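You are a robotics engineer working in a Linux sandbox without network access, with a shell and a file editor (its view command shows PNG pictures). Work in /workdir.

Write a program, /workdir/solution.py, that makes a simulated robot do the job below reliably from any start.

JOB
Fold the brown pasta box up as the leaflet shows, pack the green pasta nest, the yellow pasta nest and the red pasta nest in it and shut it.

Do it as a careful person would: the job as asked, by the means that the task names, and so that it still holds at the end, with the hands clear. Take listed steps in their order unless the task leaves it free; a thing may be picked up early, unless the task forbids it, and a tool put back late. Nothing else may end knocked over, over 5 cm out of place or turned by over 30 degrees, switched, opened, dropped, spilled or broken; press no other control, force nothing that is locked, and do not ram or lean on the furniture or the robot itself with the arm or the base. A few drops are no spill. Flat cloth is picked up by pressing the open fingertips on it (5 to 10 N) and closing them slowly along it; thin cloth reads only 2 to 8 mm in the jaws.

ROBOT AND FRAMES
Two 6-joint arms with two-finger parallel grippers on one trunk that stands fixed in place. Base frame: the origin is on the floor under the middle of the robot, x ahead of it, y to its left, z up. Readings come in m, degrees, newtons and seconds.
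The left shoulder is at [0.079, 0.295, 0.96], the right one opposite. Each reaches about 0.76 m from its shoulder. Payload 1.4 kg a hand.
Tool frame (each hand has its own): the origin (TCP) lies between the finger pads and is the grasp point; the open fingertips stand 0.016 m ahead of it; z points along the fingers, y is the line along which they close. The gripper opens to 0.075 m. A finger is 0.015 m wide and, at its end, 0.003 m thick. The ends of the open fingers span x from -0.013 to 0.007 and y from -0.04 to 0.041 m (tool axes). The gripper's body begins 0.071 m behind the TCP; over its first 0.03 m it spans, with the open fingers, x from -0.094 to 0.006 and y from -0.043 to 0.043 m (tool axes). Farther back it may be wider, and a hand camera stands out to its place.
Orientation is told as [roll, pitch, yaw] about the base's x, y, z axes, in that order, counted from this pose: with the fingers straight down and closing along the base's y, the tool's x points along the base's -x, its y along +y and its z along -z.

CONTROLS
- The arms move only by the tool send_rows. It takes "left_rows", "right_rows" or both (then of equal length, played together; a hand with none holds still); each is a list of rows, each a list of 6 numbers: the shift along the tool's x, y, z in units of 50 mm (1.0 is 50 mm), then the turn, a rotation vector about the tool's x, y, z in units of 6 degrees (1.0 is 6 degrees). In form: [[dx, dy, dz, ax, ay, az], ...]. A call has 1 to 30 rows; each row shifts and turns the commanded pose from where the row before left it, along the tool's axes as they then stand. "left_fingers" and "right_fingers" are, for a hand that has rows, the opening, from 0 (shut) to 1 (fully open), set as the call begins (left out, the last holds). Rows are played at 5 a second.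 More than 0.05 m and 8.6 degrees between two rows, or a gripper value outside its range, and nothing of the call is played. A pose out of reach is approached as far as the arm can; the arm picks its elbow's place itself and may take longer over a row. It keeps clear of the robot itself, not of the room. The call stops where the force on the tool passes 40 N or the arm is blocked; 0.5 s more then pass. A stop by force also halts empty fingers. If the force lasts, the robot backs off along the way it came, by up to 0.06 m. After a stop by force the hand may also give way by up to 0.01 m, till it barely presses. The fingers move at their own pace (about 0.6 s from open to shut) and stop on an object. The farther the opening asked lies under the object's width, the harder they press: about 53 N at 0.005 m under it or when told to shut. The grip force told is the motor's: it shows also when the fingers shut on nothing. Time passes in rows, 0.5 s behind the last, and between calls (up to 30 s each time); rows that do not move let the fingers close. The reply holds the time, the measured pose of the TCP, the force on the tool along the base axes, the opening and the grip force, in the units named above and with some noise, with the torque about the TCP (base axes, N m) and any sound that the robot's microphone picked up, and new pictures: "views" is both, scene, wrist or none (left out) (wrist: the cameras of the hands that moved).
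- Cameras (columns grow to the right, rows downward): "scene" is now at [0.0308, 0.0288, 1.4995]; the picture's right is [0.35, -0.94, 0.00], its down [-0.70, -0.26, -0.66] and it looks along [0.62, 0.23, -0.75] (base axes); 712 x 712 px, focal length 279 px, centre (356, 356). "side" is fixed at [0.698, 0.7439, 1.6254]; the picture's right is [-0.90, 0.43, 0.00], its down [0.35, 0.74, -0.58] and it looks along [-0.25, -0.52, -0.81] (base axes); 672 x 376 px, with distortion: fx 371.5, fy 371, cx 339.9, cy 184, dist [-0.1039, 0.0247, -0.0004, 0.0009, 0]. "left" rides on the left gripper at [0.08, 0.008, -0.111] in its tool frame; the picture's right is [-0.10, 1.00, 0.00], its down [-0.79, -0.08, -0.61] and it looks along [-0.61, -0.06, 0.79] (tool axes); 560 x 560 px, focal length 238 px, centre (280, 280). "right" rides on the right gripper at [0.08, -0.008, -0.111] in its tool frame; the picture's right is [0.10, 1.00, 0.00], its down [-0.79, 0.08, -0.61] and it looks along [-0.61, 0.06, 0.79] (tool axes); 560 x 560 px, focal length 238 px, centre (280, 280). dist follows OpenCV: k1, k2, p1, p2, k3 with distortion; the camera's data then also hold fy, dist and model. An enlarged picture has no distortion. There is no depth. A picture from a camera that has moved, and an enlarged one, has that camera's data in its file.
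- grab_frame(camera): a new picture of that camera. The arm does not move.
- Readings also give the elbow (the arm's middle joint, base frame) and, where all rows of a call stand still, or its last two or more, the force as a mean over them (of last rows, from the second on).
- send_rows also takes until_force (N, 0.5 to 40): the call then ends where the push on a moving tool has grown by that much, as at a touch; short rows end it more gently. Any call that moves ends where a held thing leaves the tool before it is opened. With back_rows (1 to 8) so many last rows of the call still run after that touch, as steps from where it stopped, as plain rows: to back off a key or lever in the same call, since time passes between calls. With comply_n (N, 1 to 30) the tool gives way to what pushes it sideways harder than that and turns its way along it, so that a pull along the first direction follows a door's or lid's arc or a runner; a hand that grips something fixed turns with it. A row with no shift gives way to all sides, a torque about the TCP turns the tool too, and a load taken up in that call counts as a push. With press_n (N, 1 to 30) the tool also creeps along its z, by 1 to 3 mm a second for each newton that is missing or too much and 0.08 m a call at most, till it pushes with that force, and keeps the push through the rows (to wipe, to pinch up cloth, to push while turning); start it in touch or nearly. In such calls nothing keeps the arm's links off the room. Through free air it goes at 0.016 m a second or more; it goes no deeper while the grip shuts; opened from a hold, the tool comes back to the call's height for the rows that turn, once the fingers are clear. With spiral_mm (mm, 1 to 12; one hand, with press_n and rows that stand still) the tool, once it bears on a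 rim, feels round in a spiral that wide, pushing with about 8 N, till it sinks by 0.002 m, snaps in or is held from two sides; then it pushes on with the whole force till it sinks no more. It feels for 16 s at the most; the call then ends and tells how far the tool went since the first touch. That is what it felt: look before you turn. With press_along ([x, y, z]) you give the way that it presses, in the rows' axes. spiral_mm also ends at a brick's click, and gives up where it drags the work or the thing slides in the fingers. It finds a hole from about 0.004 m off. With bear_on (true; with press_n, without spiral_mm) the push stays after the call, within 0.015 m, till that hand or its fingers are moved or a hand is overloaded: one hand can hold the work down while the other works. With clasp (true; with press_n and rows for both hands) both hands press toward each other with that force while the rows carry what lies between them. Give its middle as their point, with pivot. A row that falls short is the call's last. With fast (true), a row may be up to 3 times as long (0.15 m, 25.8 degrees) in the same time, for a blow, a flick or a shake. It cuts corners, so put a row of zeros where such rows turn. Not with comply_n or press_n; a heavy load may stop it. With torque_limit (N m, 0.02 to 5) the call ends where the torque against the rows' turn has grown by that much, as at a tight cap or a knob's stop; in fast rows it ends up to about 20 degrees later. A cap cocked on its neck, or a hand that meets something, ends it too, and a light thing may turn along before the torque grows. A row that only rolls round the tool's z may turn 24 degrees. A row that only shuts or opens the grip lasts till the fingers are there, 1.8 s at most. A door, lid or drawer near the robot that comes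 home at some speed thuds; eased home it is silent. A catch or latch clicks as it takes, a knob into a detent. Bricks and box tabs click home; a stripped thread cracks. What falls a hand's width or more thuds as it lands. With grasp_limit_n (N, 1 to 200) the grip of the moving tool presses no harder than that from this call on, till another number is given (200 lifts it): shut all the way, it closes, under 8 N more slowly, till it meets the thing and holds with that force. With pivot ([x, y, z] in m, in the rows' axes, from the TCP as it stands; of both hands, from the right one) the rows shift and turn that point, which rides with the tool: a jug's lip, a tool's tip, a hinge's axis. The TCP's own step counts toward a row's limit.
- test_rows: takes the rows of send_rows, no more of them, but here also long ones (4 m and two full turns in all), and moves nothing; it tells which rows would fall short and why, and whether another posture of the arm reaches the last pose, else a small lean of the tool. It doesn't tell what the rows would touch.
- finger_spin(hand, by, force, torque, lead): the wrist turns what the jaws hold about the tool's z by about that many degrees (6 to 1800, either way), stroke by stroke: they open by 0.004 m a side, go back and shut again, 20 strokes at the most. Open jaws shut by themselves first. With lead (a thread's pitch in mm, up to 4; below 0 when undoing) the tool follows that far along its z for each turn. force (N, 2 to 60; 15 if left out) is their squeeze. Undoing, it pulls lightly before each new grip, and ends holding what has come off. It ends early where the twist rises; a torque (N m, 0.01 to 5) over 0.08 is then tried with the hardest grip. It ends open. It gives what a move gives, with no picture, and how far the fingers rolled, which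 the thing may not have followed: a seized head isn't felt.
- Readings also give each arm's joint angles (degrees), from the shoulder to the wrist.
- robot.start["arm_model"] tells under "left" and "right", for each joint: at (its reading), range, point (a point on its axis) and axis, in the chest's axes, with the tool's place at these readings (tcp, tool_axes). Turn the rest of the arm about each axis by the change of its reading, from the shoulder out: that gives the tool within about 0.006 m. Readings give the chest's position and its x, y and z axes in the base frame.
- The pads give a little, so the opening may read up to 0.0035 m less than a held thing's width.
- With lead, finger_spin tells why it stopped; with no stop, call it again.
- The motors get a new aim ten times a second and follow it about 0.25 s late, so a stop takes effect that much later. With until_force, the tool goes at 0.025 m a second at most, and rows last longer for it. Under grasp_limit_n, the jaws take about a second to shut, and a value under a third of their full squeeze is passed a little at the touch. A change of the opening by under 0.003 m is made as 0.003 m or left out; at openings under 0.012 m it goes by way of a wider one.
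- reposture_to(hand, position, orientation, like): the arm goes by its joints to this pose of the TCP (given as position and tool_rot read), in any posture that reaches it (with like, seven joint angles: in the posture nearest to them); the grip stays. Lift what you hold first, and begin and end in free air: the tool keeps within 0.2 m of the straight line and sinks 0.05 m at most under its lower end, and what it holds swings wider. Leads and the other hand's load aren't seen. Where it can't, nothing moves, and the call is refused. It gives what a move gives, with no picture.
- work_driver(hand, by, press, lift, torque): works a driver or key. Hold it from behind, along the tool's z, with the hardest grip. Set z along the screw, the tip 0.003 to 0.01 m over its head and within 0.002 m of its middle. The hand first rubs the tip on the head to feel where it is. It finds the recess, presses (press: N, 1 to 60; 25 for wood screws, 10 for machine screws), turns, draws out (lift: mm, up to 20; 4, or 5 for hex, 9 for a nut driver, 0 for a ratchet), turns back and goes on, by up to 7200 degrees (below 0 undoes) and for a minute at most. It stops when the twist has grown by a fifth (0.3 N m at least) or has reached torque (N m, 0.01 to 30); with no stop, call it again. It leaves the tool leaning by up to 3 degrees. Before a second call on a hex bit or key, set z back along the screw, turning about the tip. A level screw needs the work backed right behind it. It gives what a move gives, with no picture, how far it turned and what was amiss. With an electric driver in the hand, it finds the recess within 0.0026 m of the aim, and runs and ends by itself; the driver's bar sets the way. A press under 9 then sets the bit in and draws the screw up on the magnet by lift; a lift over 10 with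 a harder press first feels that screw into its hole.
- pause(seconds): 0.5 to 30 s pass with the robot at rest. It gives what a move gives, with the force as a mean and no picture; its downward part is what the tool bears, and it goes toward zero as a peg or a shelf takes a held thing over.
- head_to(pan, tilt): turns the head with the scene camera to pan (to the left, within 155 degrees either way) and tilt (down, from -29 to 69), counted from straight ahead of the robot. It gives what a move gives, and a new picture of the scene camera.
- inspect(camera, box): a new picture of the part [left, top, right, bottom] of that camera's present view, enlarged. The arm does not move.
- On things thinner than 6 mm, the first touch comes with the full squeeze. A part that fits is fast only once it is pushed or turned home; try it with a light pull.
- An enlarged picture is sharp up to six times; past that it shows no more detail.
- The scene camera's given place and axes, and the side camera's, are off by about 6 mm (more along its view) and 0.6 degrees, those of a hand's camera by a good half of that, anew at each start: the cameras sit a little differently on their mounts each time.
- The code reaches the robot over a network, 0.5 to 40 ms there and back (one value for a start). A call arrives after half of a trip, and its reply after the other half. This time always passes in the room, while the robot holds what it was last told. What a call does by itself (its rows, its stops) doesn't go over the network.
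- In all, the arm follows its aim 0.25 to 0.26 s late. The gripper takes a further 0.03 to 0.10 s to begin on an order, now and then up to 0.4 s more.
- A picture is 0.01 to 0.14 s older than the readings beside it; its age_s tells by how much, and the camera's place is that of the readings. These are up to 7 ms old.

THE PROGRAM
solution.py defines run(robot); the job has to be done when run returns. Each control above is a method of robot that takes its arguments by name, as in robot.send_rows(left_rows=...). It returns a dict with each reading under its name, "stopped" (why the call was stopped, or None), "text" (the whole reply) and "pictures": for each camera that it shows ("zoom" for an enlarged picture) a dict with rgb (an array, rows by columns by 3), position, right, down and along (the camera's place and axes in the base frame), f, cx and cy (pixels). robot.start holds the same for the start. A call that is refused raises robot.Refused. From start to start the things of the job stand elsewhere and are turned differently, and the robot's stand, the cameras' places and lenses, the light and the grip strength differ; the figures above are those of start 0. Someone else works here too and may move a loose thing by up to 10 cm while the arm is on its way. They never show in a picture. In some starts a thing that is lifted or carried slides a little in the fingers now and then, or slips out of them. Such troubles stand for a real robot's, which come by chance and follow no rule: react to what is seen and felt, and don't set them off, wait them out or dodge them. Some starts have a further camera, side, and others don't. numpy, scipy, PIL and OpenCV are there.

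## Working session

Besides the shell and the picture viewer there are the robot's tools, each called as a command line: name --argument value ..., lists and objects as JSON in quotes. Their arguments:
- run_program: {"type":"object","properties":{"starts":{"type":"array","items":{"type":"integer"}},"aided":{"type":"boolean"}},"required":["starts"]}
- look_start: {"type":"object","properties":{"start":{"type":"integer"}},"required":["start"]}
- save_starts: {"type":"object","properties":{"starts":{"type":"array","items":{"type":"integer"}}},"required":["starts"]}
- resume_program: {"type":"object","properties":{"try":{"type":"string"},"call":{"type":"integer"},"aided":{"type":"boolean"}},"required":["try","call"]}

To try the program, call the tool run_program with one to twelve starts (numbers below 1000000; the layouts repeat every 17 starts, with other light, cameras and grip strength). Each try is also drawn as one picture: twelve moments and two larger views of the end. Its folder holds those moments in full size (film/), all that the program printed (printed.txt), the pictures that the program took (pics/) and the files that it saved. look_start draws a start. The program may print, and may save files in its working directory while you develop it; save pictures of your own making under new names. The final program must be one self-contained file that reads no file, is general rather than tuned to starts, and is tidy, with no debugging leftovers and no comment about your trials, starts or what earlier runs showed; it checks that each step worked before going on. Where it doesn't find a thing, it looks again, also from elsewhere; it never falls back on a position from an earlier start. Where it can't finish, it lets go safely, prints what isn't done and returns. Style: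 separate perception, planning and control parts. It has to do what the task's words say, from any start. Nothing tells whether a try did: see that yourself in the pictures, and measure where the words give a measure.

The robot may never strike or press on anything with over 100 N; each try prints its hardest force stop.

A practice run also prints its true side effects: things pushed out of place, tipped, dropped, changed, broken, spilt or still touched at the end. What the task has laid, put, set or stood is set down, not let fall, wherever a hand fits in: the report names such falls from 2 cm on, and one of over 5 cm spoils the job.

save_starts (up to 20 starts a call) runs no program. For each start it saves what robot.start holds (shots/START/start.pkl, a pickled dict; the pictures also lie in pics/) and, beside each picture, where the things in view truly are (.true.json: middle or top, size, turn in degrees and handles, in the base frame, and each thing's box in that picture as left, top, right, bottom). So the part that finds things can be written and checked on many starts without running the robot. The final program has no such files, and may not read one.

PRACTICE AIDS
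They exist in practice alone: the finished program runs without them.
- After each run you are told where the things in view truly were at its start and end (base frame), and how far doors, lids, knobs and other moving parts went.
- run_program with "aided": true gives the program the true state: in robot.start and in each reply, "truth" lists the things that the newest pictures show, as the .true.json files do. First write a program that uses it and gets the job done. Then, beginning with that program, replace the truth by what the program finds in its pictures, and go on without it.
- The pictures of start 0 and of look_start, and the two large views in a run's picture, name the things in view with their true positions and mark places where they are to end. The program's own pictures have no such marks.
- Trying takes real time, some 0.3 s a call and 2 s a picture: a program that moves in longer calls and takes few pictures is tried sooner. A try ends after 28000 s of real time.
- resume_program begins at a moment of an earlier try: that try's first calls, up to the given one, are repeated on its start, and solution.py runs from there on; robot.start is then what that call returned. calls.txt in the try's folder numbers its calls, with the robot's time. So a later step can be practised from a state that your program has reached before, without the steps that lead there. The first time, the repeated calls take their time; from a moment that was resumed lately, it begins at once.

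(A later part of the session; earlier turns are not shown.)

View /tmp/a.png

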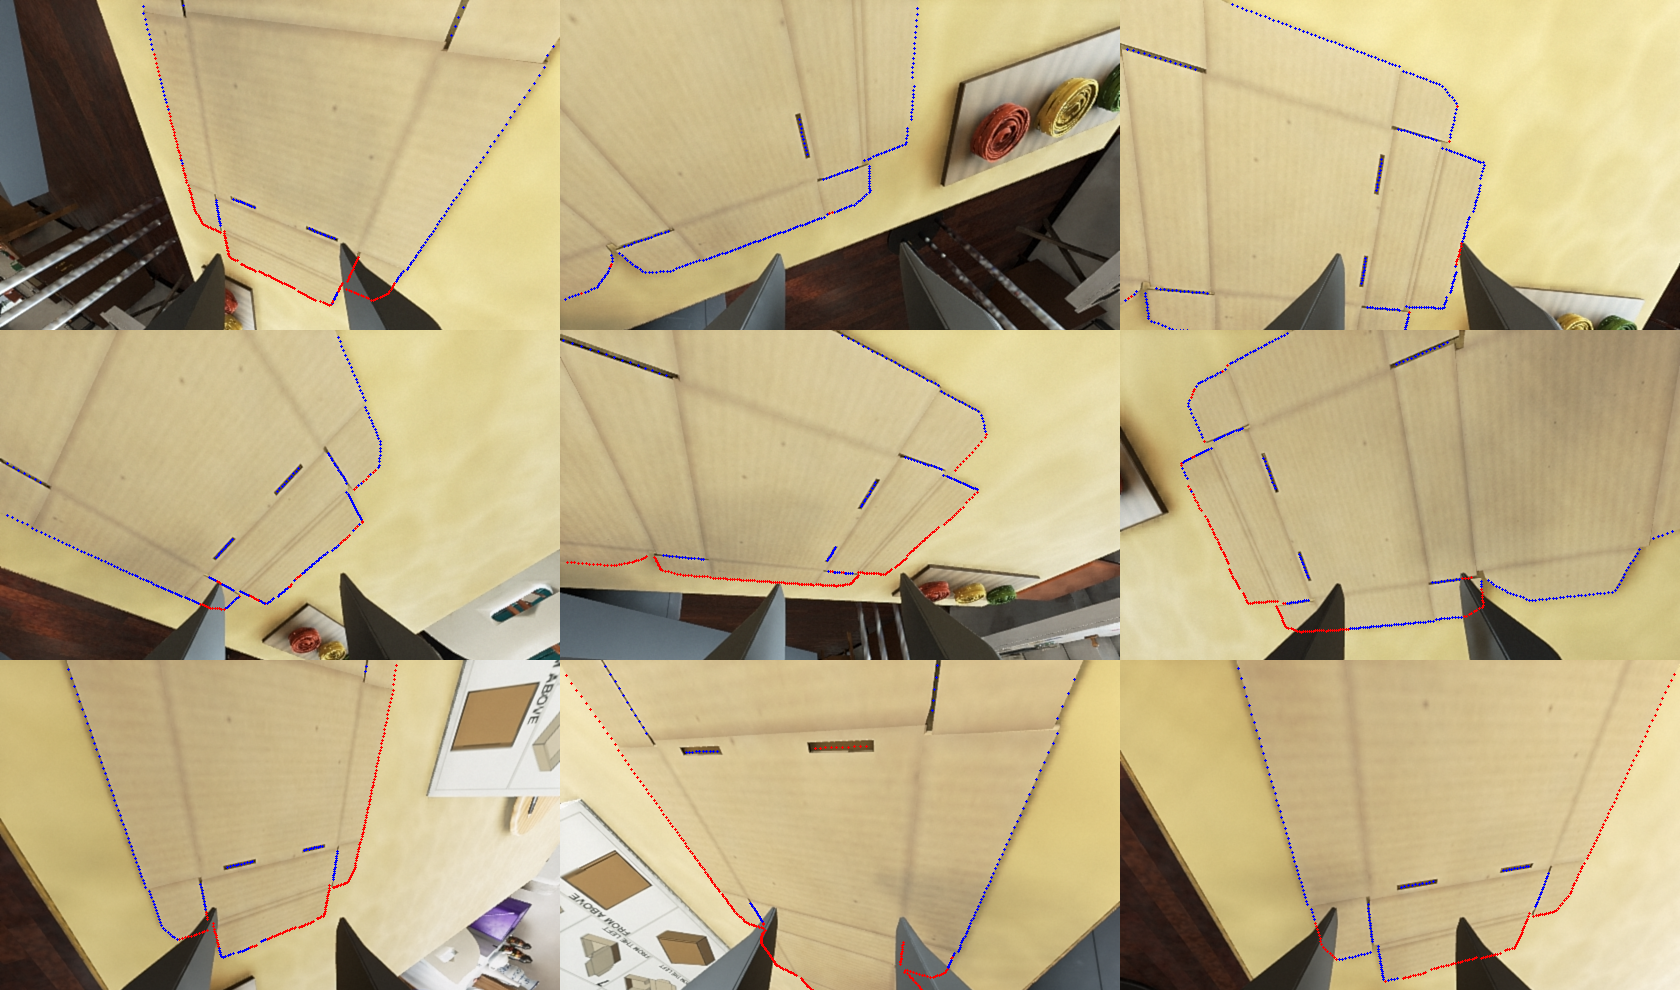

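```bash
cd /workdir; ls; ls dev runs; cat dev/base.py
```

```text
dev
last.sh
log.txt
pics
runs
shots
solution.py
start0
dev:
base.py
e1.py
grid.py
kin.py
vis0.py

runs:
002_start3
003_start3
004_start3
005_start9
006_start9
007_start9
008_start9
009_start9
010_start9
011_start9
012_start9
import numpy as np, pickle, json
from scipy.spatial.transform import Rotation as Rot
np.set_printoptions(precision=4, suppress=True, linewidth=160)
DOWN = np.diag([-1.0, 1.0, -1.0])
_log=open('log.txt','w')
def log(*a): print(*a,file=_log,flush=True)
def rpy(r, p, y): return Rot.from_euler('xyz', [r, p, y], degrees=True).as_matrix() @ DOWN
def to_rpy(R): return Rot.from_matrix(R @ DOWN).as_euler('xyz', degrees=True)
def pose(p, R):
    T = np.eye(4); T[:3, :3] = R; T[:3, 3] = p; return T
def read_pose(r, h): return pose(r[h + '_position'], rpy(*r[h + '_tool_rot']))
def between(A, B, s):
    w = Rot.from_matrix(A[:3, :3].T @ B[:3, :3]).as_rotvec()
    return pose(A[:3, 3] + s * (B[:3, 3] - A[:3, 3]), A[:3, :3] @ Rot.from_rotvec(s * w).as_matrix())
def row(A, B):
    d = A[:3, :3].T @ (B[:3, 3] - A[:3, 3])
    w = Rot.from_matrix(A[:3, :3].T @ B[:3, :3]).as_rotvec(degrees=True)
    return [float(v) for v in np.r_[d / 0.05, w / 6.0]]
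def steps(A, B, step, turn):
    r = np.array(row(A, B))
    return max(1, int(np.ceil(max(np.linalg.norm(r[:3]) * 0.05 / step, np.linalg.norm(r[3:]) * 6 / turn) - 1e-9)))
class Rig:
    def __init__(s, robot):
        s.robot = robot; s.r = robot.start; s.B = np.eye(4)
        s.cmd = {h: read_pose(s.r, h) for h in ('left', 'right')}
    def at(s, h): return read_pose(s.r, h)
    def go(s, left=None, right=None, step=0.04, turn=8.0, lf=None, rf=None, hold=0, **kw):
        way = {h: (w if isinstance(w, list) else [w]) for h, w in (('left', left), ('right', right)) if w is not None}
        n = max(len(w) for w in way.values())
        for h in way: way[h] = way[h] + [way[h][-1]] * (n - len(way[h]))
        path = {h: [s.cmd[h]] for h in way}
        for i in range(n):
            k = max(steps(path[h][-1], way[h][i], step, turn) for h in way)
            for h in way:
                A = path[h][-1]
                path[h] += [between(A, way[h][i], (j + 1) / k) for j in range(k)]
        for h in way: path[h] += [path[h][-1]] * hold
        N = len(next(iter(path.values()))) - 1
        for a in range(0, N, 30):
            b = min(N, a + 30); args = dict(kw)
            if b < N: args.pop('views', None)
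            for h, f in (('left', lf), ('right', rf)):
                if h in way:
                    args[h + '_rows'] = [row(path[h][i], path[h][i + 1]) for i in range(a, b)]
                    if f is not None: args[h + '_fingers'] = f
            s.r = s.robot.send_rows(**args)
            short = 'out of reach' in s.r['text']
            if s.r['stopped'] or short:
                log('STOP', (s.r['stopped'] or '')[:110], [l for l in s.r['text'].split('\n') if 'reach' in l])
                for h in way: s.cmd[h] = s.at(h)
                return False
            for h in way: s.cmd[h] = path[h][b]
        return True
    def say(s, tag, *hs):
        for h in hs:
            T = s.at(h); e = np.array(row(s.cmd[h], T))
            Bi = np.linalg.inv(s.B); f = lambda v, k=1: ','.join(f'{x:.{k}f}' for x in v)
            tip = (Bi @ T @ [0, 0, 0.016, 1])[:3]; c = (Bi @ s.cmd[h] @ [0, 0, 0.016, 1])[:3]
            log(f"{tag} {h[0]} tip={f(tip*1000)} d={f((tip-c)*1000)} F={f(Bi[:3,:3]@s.r[h+'_contact_force'],0)} {angles(s.r)}")
    def zoom(s, X, half, cam='scene', pic=None):
        p = pic or s.scene
        d = np.array(X) - p['position']
        u, v = p['cx'] + p['f'] * d @ p['right'] / (d @ p['along']), p['cy'] + p['f'] * d @ p['down'] / (d @ p['along'])
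        H, W = p['rgb'].shape[:2]
        u = min(max(u, half), W - half); v = min(max(v, half), H - half)
        return s.robot.inspect(camera=cam, box=[int(u - half), int(v - half), int(u + half), int(v + half)])
    def head(s, pan, tilt):
        s.r = s.robot.head_to(pan=pan, tilt=tilt); s.scene = s.r['pictures']['scene']
SHORT = {'left side': 'L', 'right side': 'R', 'left front ear': 'lf', 'right front ear': 'rf', 'left back ear': 'lb', 'right back ear': 'rb', 'front wall': 'F', 'wall top': 'T', 'inner wall': 'I', 'back wall': 'B', 'lid': 'D', 'lid flap': 'P', 'left lid wing': 'lw', 'right lid wing': 'rw'}
def angles(r):
    tr = {t['name'][16:]: t for t in r.get('truth', [])}
    a = ' '.join(f"{k}={tr[n]['now']:.0f}" for n, k in SHORT.items() if n in tr and abs(tr[n]['now']) > 0.5)
    return a + ''.join(f" |{t['centre'][0]*1000:.0f},{t['centre'][1]*1000:.0f},{t['centre'][2]*1000:.0f},{t['yaw']:.0f}" + (f" tilt {t['tilt']}" if t['tilt'] else '') for t in r.get('truth', []) if t['name'] == 'brown pasta box')
def unit(v): v = np.array(v, float); return v / np.linalg.norm(v)
def axes(z, x=None, y=None):
    z = unit(z)
    if x is not None:
        x = unit(np.array(x, float) - z * (z @ np.array(x, float))); y = np.cross(z, x)
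    else:
        y = unit(np.array(y, float) - z * (z @ np.array(y, float))); x = np.cross(y, z)
    return np.c_[x, y, z]
def tip_pose(p, R, off=(0, 0, 0.016)): return pose(np.array(p, float) - R @ np.array(off), R)
def box_truth(r):
    t = [t for t in r['truth'] if t['name'] == 'brown pasta box'][0]
    return pose([t['centre'][0], t['centre'][1], 0.75], Rot.from_euler('z', t['yaw'], degrees=True).as_matrix())
sd = lambda a: np.sin(np.radians(a))
cd = lambda a: np.cos(np.radians(a))
```

```bash
cd /workdir; cat dev/kin.py; cat dev/vis0.py; cat dev/e1.py
```

```text
class Kin:
    def __init__(s, start, h):
        m = start['arm_model'][h]; idx = [0, 1, 3, 4, 5, 6]
        s.q0 = np.radians(np.array(m['at'])[idx]); s.lim = np.radians(np.array(m['range'])[idx])
        c = np.array(start['chest position'])
        s.pt = np.array(m['point'])[idx] + c; s.ax = np.array(m['axis'])[idx]; s.ax /= np.linalg.norm(s.ax, axis=1)[:, None]
        U, _, V = np.linalg.svd(np.array(m['tool_axes']).T)
        s.T0 = pose(np.array(m['tcp']) + c, U @ V)
    def fk(s, q, full=False):
        R = np.eye(3); t = np.zeros(3); P = []; A = []
        for i in range(6):
            P.append(R @ s.pt[i] + t); A.append(R @ s.ax[i])
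            a = s.ax[i]; th = q[i] - s.q0[i]
            K = np.array([[0, -a[2], a[1]], [a[2], 0, -a[0]], [-a[1], a[0], 0]])
            Q = np.eye(3) + np.sin(th) * K + (1 - np.cos(th)) * K @ K
            t = R @ (s.pt[i] - Q @ s.pt[i]) + t; R = R @ Q
        T = pose(R @ s.T0[:3, 3] + t, R @ s.T0[:3, :3])
        return (T, np.array(P), np.array(A)) if full else T
    def jac(s, q):
        T, P, A = s.fk(q, True)
        return T, np.vstack([np.cross(A, T[:3, 3] - P).T, A.T])
    def ik(s, G, q=None, iters=60):
        q = s.q0.copy() if q is None else q.copy()
        for _ in range(iters):
            T, J = s.jac(q)
            e = np.r_[G[:3, 3] - T[:3, 3], 0.2 * Rot.from_matrix(G[:3, :3] @ T[:3, :3].T).as_rotvec()]
            if np.linalg.norm(e) < 1e-5: break
            J = J * np.r_[1, 1, 1, .2, .2, .2][:, None]
            d = np.linalg.solve(J.T @ J + 1e-4 * np.eye(6), J.T @ e)
            d *= min(1, 0.4 / np.abs(d).max())
            q = np.clip(q + d, s.lim[:, 0], s.lim[:, 1])
        return q, np.linalg.norm(e)
KP = np.array([310, 300, 300, 20, 18, 12.0])
FRIC = np.array([1.0, 1.5, 1.5, 0.12, 0.1, 0.1])
def point_jac(k, q, off):
    T, P, A = k.fk(q, True)
    return np.cross(A, (T @ [*off, 1])[:3] - P).T
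def joints(g, h):
    return g.kin[h].ik(g.at(h), np.radians(np.array(g.r[h + '_joint angles'])[[0, 1, 3, 4, 5, 6]]))[0]
def loaded(g, h, T, F, off):
    k = g.kin[h]; q, e = k.ik(T, joints(g, h))
    if e > 1e-3: log('IK miss', h, round(e, 4), np.degrees(q).round())
    return k.fk(q + point_jac(k, q, off).T @ F / KP)
def felt(g, h, off):
    k = g.kin[h]; q = joints(g, h); qc, _ = k.ik(g.cmd[h], q)
    return np.linalg.lstsq(point_jac(k, q, off).T / FRIC[:, None], KP * (qc - q) / FRIC, rcond=None)[0]
class Lab(Rig):
    def __init__(s, robot, model=None):
        Rig.__init__(s, robot)
        s.kin = {h: Kin(model or robot.start, h) for h in ('left', 'right')}
        s.off = {h: (0, 0, 0.016) for h in s.kin}; s.R = {}
    def tip(s, h): return (np.linalg.inv(s.B) @ s.at(h) @ [*s.off[h], 1])[:3]
    def P(s, h, p, F=(0, 0, 0), R=None):
        return loaded(s, h, s.B @ tip_pose(p, s.R[h] if R is None else R, s.off[h]), s.B[:3, :3] @ F, s.off[h])
    def say(s, tag, *hs):
        f = lambda v, k=1: ','.join(f'{x:.{k}f}' for x in v)
        log(tag, *[f"{h[0]} tip={f(s.tip(h)*1000)} F={f(s.B[:3,:3].T@felt(s,h,s.off[h]))}" for h in hs], angles(s.r))
    def touch(s, h, x, y, z=0.008):
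        while True:
            s.go(**{h: s.P(h, [x, y, z])}, step=0.005)
            if s.tip(h)[2] - z > 0.004: return s.tip(h)[2] + 0.0008
            z -= 0.003
import cv2
TH = 0.0026
def cam_pose(p): return pose(p['position'], np.c_[p['right'], p['down'], p['along']])
def ortho(T):
    U, _, V = np.linalg.svd(T[:3, :3]); return pose(T[:3, 3], U @ V)
def project(p, C, X):
    d = (X - C[:3, 3]) @ C[:3, :3]; z = np.maximum(d[..., 2:], 1e-3)
    return p['f'] * d[..., :2] / z + [p['cx'] - 0.5, p['cy'] - 0.5]
def twist(v): return pose(v[:3], Rot.from_rotvec(v[3:6]).as_matrix())
HALF = [[(85.6, -178), (88.3, -131), (88.3, -126)], [(94.5, -133.5), (127.5, -133.5), (137.5, -113.5), (137.5, -75)], [(139.5, -74), (139.5, 74)],
        [(137.5, 75), (137.5, 109.6), (127.5, 129.6), (97, 129.6)], [(97, 136), (103, 140), (115, 156), (126.3, 176), (126.3, 247.5), (87, 262)], [(81.4, 268.5), (69.7, 308.5), (0, 308.5)],
        [(0, -178), (31, -178)], [(35, -181), (65, -181)], [(69, -178), (85.6, -178)]]
LINES = [[(93.4, -122), (93.4, -80)], [(93, 78), (93, 122)], [(34, -70.3), (66, -70.3)]]
def flat_samples(step=3.0):
    P = []; T = []; N = []; K = []; I = []; i = 0
    for kind, group in ((0, HALF), (1, LINES)):
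        for line in group:
            for a, b in zip(line[:-1], line[1:]):
                a = np.array(a, float); b = np.array(b, float); n = max(1, int(np.linalg.norm(b - a) / step)); t = unit(b - a)
                for s in (1, -1):
                    for k in range(n):
                        q = a + (b - a) * (k + 0.5) / n
                        P.append([s * q[0] / 1000, q[1] / 1000, TH]); T.append([s * t[0], t[1], 0]); N.append([s * t[1], -t[0], 0]); K.append(kind); I.append(i)
                i += 1
    return [np.array(v) for v in (P, T, N, K, I)]
def features(rgb):
    L = np.log(rgb.astype('f4') + 12)
    return np.dstack([L @ np.array([0.4, 0.5, 0.1], 'f4'), L @ np.array([-0.7, 1.7, -1.0], 'f4')])
def profiles(F, uv, n, reach, sub=0.5):
    k = np.arange(-reach - 4, reach + 4.01, sub); t = n[:, ::-1] * [1, -1]; out = 0
    for s in (-1.5, -0.5, 0.5, 1.5):
        q = (uv[:, None] + k[None, :, None] * n[:, None] + s * t[:, None]).astype('f4')
        out = out + cv2.remap(F, q[..., 0], q[..., 1], cv2.INTER_LINEAR, borderMode=cv2.BORDER_REPLICATE) / 4
    return k, out
from scipy.ndimage import gaussian_filter1d as gf
def fit_flat(p, B, C, sigmas=((12, 8, 5), (4, 3, 2), (2, 1.5, 1, 1)), draw=False):
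    P, T, N, K, I = flat_samples(); F = features(p['rgb']); H, W = F.shape[:2]
    P = P @ B[:3, :3].T + B[:3, 3]; T = T @ B[:3, :3].T; N = N @ B[:3, :3].T
    C0 = C.copy()
    for sig in sigmas:
        facing = ((C[:3, 3] - P) * N).sum(1) > 0
        X = P - np.outer(facing & (K == 0), [0, 0, TH / 2])
        uv = project(p, C, X); t = project(p, C, X + 1e-4 * T) - uv; t /= np.linalg.norm(t, axis=1)[:, None] + 1e-12
        n = t[:, ::-1] * [1, -1]; n *= np.sign(((project(p, C, X + 1e-4 * N) - uv) * n).sum(1))[:, None]
        ok = (uv > 3).all(1) & (uv[:, 0] < W - 4) & (uv[:, 1] < H - 4) & ((X - C[:3, 3]) @ C[:3, 2] > 0.03)
        k, pr = profiles(F, uv, n, int(2.5 * sig[0]) + 2)
        lum = pr[..., 0]
        lit = (gf((lum > np.median(lum[ok]) - 0.45) * 1.0, 2, axis=1, mode='nearest') > 0.5)
        side = np.roll(lit, 10, 1) & np.roll(lit, -10, 1)
        step = np.clip(gf(pr[..., 1], 2.5, axis=1, order=1) * 2.5 * 2.5 / 0.12, 0, 1)
        dark = np.clip((gf(lum, 2.5, axis=1, order=2) * 2.5 ** 2 / 0.06), 0, None); dark = dark / (1 + dark)
        S = (step * (K == 0)[:, None] + 1.5 * dark * (facing | (K == 1))[:, None]) ** 3 * side * ok[:, None]
        J = np.stack([((project(p, C @ twist(e * 1e-5), X) - uv) * n).sum(1) / 1e-5 for e in np.eye(6)], 1)
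        d = np.zeros(6)
        for s in sig:
            for _ in range(4):
                w = S * np.exp(-0.5 * ((k[None] - (J @ d)[:, None]) / s) ** 2); m = w.sum(1)
                mean = (w * k).sum(1) / (m + 1e-9); c = m / (m + 0.5)
                A = (J * c[:, None]).T @ J / s ** 2 + np.diag(1 / np.r_[[0.01] * 3, [0.05] * 3] ** 2)
                d = np.linalg.solve(A, (J * c[:, None]).T @ mean / s ** 2)
        res = mean - J @ d; C = C @ twist(d)
    if draw:
        im = p['rgb'].copy()
        for q, cc in zip(project(p, C, X)[ok], c[ok]): cv2.circle(im, (int(round(q[0])), int(round(q[1]))), 1, (0, 0, 255) if cc > 0.5 else (255, 0, 0), -1)
        return C, A, im, (c, res, I, ((project(p, C, X + 1e-3 * N) - project(p, C, X)) * n).sum(1), facing)
    return C, A
def run(robot):
    g=Lab(robot); B=g.B=box_truth(robot.start)
    rng=np.random.default_rng(1); data=[]
    park={'left':pose([0.3,0.33,1.0],rpy(0,0,0)),'right':pose([0.3,-0.35,1.0],rpy(0,0,0))}
    for h,o,n in (('left','right',18),('right','left',12)):
        g.go(**{o:park[o]},lf=1,rf=1)
        base=np.array([0.06,0.3 if h=='left' else -0.3]); i=0
        while i<n:
            p=(B@[rng.uniform(-0.1,0.1),rng.uniform(-0.1,0.1),rng.uniform(0.05,0.17),1])[:3]
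            az=np.degrees(np.arctan2(p[1]-base[1],p[0]-base[0]))
            Rz=lambda a:Rot.from_euler('z',a,degrees=True).as_matrix()
            R=Rz(az)@rpy(rng.uniform(-35,35),rng.uniform(-45,15),0)@Rz(rng.uniform(-100,100))
            T=pose(p,R); k=g.kin[h]; q,e=k.ik(T,joints(g,h))
            cam=(T@[0.08,0,-0.111,1])[:3]; d=R@[-0.2,0,0.98]; hit=np.linalg.inv(B)@[*(cam+d*(0.75-cam[2])/d[2]),1]
            if e>1e-4 or np.min(np.minimum(q-k.lim[:,0],k.lim[:,1]-q))<0.12 or q[2]<0.45 or abs(hit[0])>0.1 or abs(hit[1])>0.13 or cam[0]<0.25: continue
            q0=joints(g,h)
            way=[k.fk(q0+(q-q0)*s) for s in (0.25,0.5,0.75,1)]
            if min(w[2,3] for w in way)<0.79: continue
            ok=g.go(**{h:way},hold=2,views='wrist'); i+=1
            data.append((h,{k:v for k,v in g.r.items() if k!='truth'}))
        g.go(**{h:pose(g.cmd[h][:3,3]*[1,1,0]+[0,0,0.95],g.cmd[h][:3,:3])})
    pickle.dump((B,robot.start,data),open('data.pkl','wb'))
```

View /workdir/start0/pics/000_scene.png

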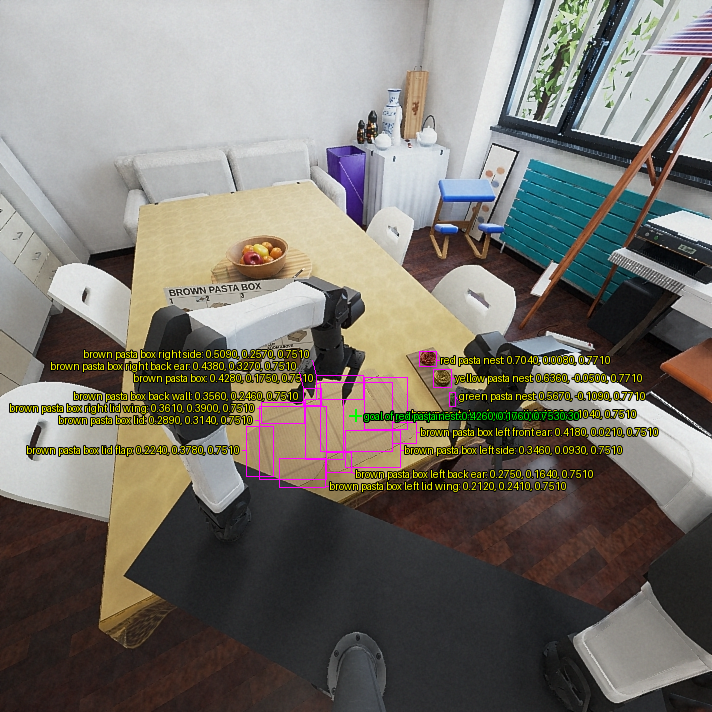

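View /workdir/start0/pics/000_side.png

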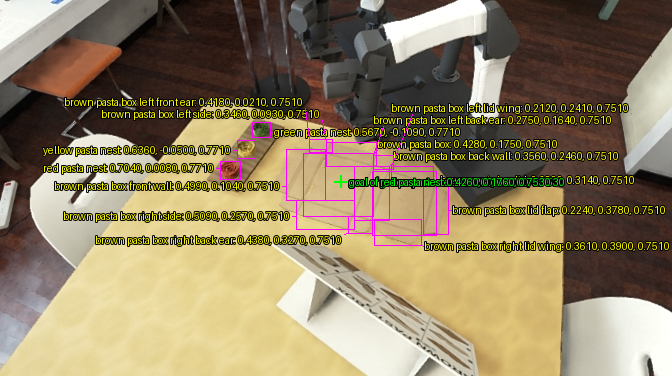

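```bash
cd /workdir; ls runs/*/ | head -80; ls pics; python3 -c "
import json
d=json.load(open('shots/0/pics/000_scene.true.json'))
for t in (d if isinstance(d,list) else d.get('things',d)): print(t)
" 2>&1 | head -40; ls shots/0/pics
```

```text
runs/002_start3/:
calls.txt
film
film.png
pics
printed.txt
solution.py

runs/003_start3/:
calls.txt
film
film.png
pics
printed.txt
solution.py

runs/004_start3/:
calls.txt
film
film.png
out.pkl
pics
printed.txt
solution.py

runs/005_start9/:
calls.txt
film
film.png
pics
printed.txt
solution.py

runs/006_start9/:
calls.txt
film
film.png
log.txt
pics
printed.txt
solution.py

runs/007_start9/:
calls.txt
data.pkl
film
film.png
log.txt
pics
printed.txt
solution.py

runs/008_start9/:
calls.txt
data.pkl
film
film.png
log.txt
pics
printed.txt
solution.py

runs/009_start9/:
calls.txt
data.pkl
film
film.png
log.txt
pics
printed.txt
solution.py

runs/010_start9/:
calls.txt
film
film.png
log.txt
pics
printed.txt
solution.py
{'name': 'brown pasta box', 'centre': [0.428, 0.175, 0.751], 'size': [0.183, 0.153, 0.003], 'yaw': 45.0, 'tilt': 0, 'foot_top_z': [0.75, 0.753], 'box': [320, 382, 392, 451]}
{'name': 'green pasta nest', 'centre': [0.567, -0.109, 0.771], 'size': [0.054, 0.054, 0.024], 'yaw': -49.0, 'tilt': 0, 'foot_top_z': [0.759, 0.783], 'box': [449, 392, 455, 406]}
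{'name': 'brown pasta box inside', 'top': [0.426, 0.176, 0.753], 'size': [0.156, 0.116], 'yaw': 45.0}
{'name': 'yellow pasta nest', 'centre': [0.636, -0.05, 0.771], 'size': [0.054, 0.054, 0.024], 'yaw': 1.0, 'tilt': 0, 'foot_top_z': [0.759, 0.783], 'box': [433, 369, 451, 387]}
{'name': 'red pasta nest', 'centre': [0.704, 0.008, 0.771], 'size': [0.054, 0.054, 0.024], 'yaw': 51.0, 'tilt': 0, 'foot_top_z': [0.759, 0.783], 'box': [419, 351, 436, 366]}
{'name': 'brown pasta box back wall', 'centre': [0.356, 0.246, 0.751], 'moves': 'turns', 'axis': [0.71, 0.71, 0.0], 'pivot': [0.373, 0.229, 0.751], 'now': -0.0, 'shut_open': [90.0, 0.0], 'box': [305, 399, 343, 459]}
{'name': 'brown pasta box left back ear', 'centre': [0.275, 0.164, 0.751], 'handles': [[0.267, 0.185, 0.751]], 'moves': 'turns', 'axis': [0.71, 0.71, 0.0], 'pivot': [0.294, 0.144, 0.751], 'now': 0.0, 'shut_open': [90.0, 0.0], 'box': [326, 452, 351, 472]}
{'name': 'brown pasta box left side', 'centre': [0.346, 0.093, 0.751], 'moves': 'turns', 'axis': [-0.71, 0.71, 0.0], 'pivot': [0.363, 0.11, 0.751], 'now': 0.0, 'shut_open': [90.0, 0.0], 'box': [345, 430, 400, 467]}
{'name': 'brown pasta box lid', 'centre': [0.289, 0.314, 0.751], 'moves': 'turns', 'axis': [0.71, 0.71, 0.0], 'pivot': [0.339, 0.263, 0.751], 'now': 0.0, 'shut_open': [90.0, 0.0], 'box': [259, 406, 326, 479]}
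{'name': 'brown pasta box left lid wing', 'centre': [0.212, 0.241, 0.751], 'handles': [[0.195, 0.239, 0.751]], 'moves': 'turns', 'axis': [-0.71, 0.71, 0.0], 'pivot': [0.227, 0.252, 0.751], 'now': 0.0, 'shut_open': [90.0, 0.0], 'box': [279, 458, 325, 487]}
{'name': 'brown pasta box right back ear', 'centre': [0.438, 0.327, 0.751], 'handles': [[0.421, 0.339, 0.751]], 'moves': 'turns', 'axis': [0.71, 0.71, 0.0], 'pivot': [0.458, 0.309, 0.751], 'now': 0.0, 'shut_open': [90.0, 0.0], 'box': [303, 388, 321, 405]}
{'name': 'brown pasta box left front ear', 'centre': [0.418, 0.021, 0.751], 'handles': [[0.441, 0.012, 0.751]], 'moves': 'turns', 'axis': [-0.71, -0.71, 0.0], 'pivot': [0.397, 0.041, 0.751], 'now': -0.0, 'shut_open': [90.0, 0.0], 'box': [392, 422, 416, 443]}
{'name': 'brown pasta box right side', 'centre': [0.509, 0.257, 0.751], 'moves': 'turns', 'axis': [0.71, -0.71, 0.0], 'pivot': [0.492, 0.24, 0.751], 'now': 0.0, 'shut_open': [90.0, 0.0], 'box': [316, 375, 363, 399]}
{'name': 'brown pasta box right lid wing', 'centre': [0.361, 0.39, 0.751], 'handles': [[0.363, 0.408, 0.751]], 'moves': 'turns', 'axis': [0.71, -0.71, 0.0], 'pivot': [0.35, 0.375, 0.751], 'now': 0.0, 'shut_open': [90.0, 0.0], 'box': [261, 402, 304, 423]}
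{'name': 'brown pasta box front wall', 'centre': [0.499, 0.104, 0.751], 'moves': 'turns', 'axis': [-0.71, -0.71, 0.0], 'pivot': [0.482, 0.121, 0.751], 'now': -0.0, 'shut_open': [90.0, 0.0], 'box': [364, 377, 407, 429]}
{'name': 'brown pasta box lid flap', 'centre': [0.224, 0.378, 0.751], 'handles': [[0.216, 0.387, 0.751]], 'moves': 'turns', 'axis': [0.71, 0.71, 0.0], 'pivot': [0.238, 0.364, 0.751], 'now': 0.0, 'shut_open': [90.0, 0.0], 'box': [246, 426, 273, 476]}
000_left.json
000_left.png
000_left.true.json
000_right.json
000_right.png
000_right.true.json
000_scene.json
000_scene.png
000_scene.true.json
000_side.json
000_side.png
000_side.true.json
```

```bash
cd /workdir; ls runs/002_start3/pics runs/003_start3/pics runs/004_start3/pics runs/005_start9/pics runs/012_start9/pics | head -120; ls /tmp/*.png /tmp/*.pkl 2>/dev/null
```

```text
runs/002_start3/pics:
000_left.json
000_left.png
000_right.json
000_right.png
000_scene.json
000_scene.png
000_side.json
000_side.png
001_scene.json
001_scene.png
002_scene.json
002_scene.png
003_zoom.json
003_zoom.png
004_zoom.json
004_zoom.png
005_zoom.json
005_zoom.png
006_zoom.json
006_zoom.png
007_zoom.json
007_zoom.png
008_scene.json
008_scene.png
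009_zoom.json
009_zoom.png
010_zoom.json
010_zoom.png
011_zoom.json
011_zoom.png

runs/003_start3/pics:
000_left.json
000_left.png
000_right.json
000_right.png
000_scene.json
000_scene.png
000_side.json
000_side.png
001_scene.json
001_scene.png
029_zoom.json
029_zoom.png
032_zoom.json
032_zoom.png
034_zoom.json
034_zoom.png
035_left.json
035_left.png
036_zoom.json
036_zoom.png
039_zoom.json
039_zoom.png

runs/004_start3/pics:
000_left.json
000_left.png
000_right.json
000_right.png
000_scene.json
000_scene.png
000_side.json
000_side.png
001_scene.json
001_scene.png
005_zoom.json
005_zoom.png
007_zoom.json
007_zoom.png
010_zoom.json
010_zoom.png
013_zoom.json
013_zoom.png

runs/005_start9/pics:
000_left.json
000_left.png
000_right.json
000_right.png
000_scene.json
000_scene.png
000_side.json
000_side.png
001_scene.json
001_scene.png
014_zoom.json
014_zoom.png
025_zoom.json
025_zoom.png
032_zoom.json
032_zoom.png
037_zoom.json
037_zoom.png

runs/012_start9/pics:
000_left.json
000_left.png
000_right.json
000_right.png
000_scene.json
000_scene.png
000_side.json
000_side.png
002_left.json
002_left.png
003_left.json
003_left.png
005_left.json
005_left.png
006_left.json
006_left.png
008_left.json
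008_left.png
009_left.json
009_left.png
011_left.json
011_left.png
012_left.json
/tmp/a.png
/tmp/cal.pkl
/tmp/m0.png
/tmp/m12.png
/tmp/m6.png
```

```bash
cd /workdir; cat dev/grid.py; python3 dev/grid.py /tmp/a.png 3 500 runs/002_start3/pics/00{3,4,5,6,7,9}_zoom.png; python3 dev/grid.py /tmp/b.png 3 500 runs/003_start3/pics/0{29,32,34,36,39}_zoom.png runs/003_start3/pics/035_left.png
```

```text
import sys,glob
from PIL import Image, ImageDraw
# usage: grid.py out cols size files...
out,cols,size=sys.argv[1],int(sys.argv[2]),int(sys.argv[3]); fs=sys.argv[4:]
rows=(len(fs)+cols-1)//cols
ims=[Image.open(f).convert('RGB') for f in fs]
h=max(int(size*im.height/im.width) for im in ims)
g=Image.new('RGB',(cols*size,rows*h))
for i,(f,im) in enumerate(zip(fs,ims)):
    im=im.resize((size,int(size*im.height/im.width)),Image.LANCZOS); ImageDraw.Draw(im).text((4,4),f.split('/')[-1][:-4],fill=(255,0,0))
    g.paste(im,((i%cols)*size,(i//cols)*h))
g.save(out)
```

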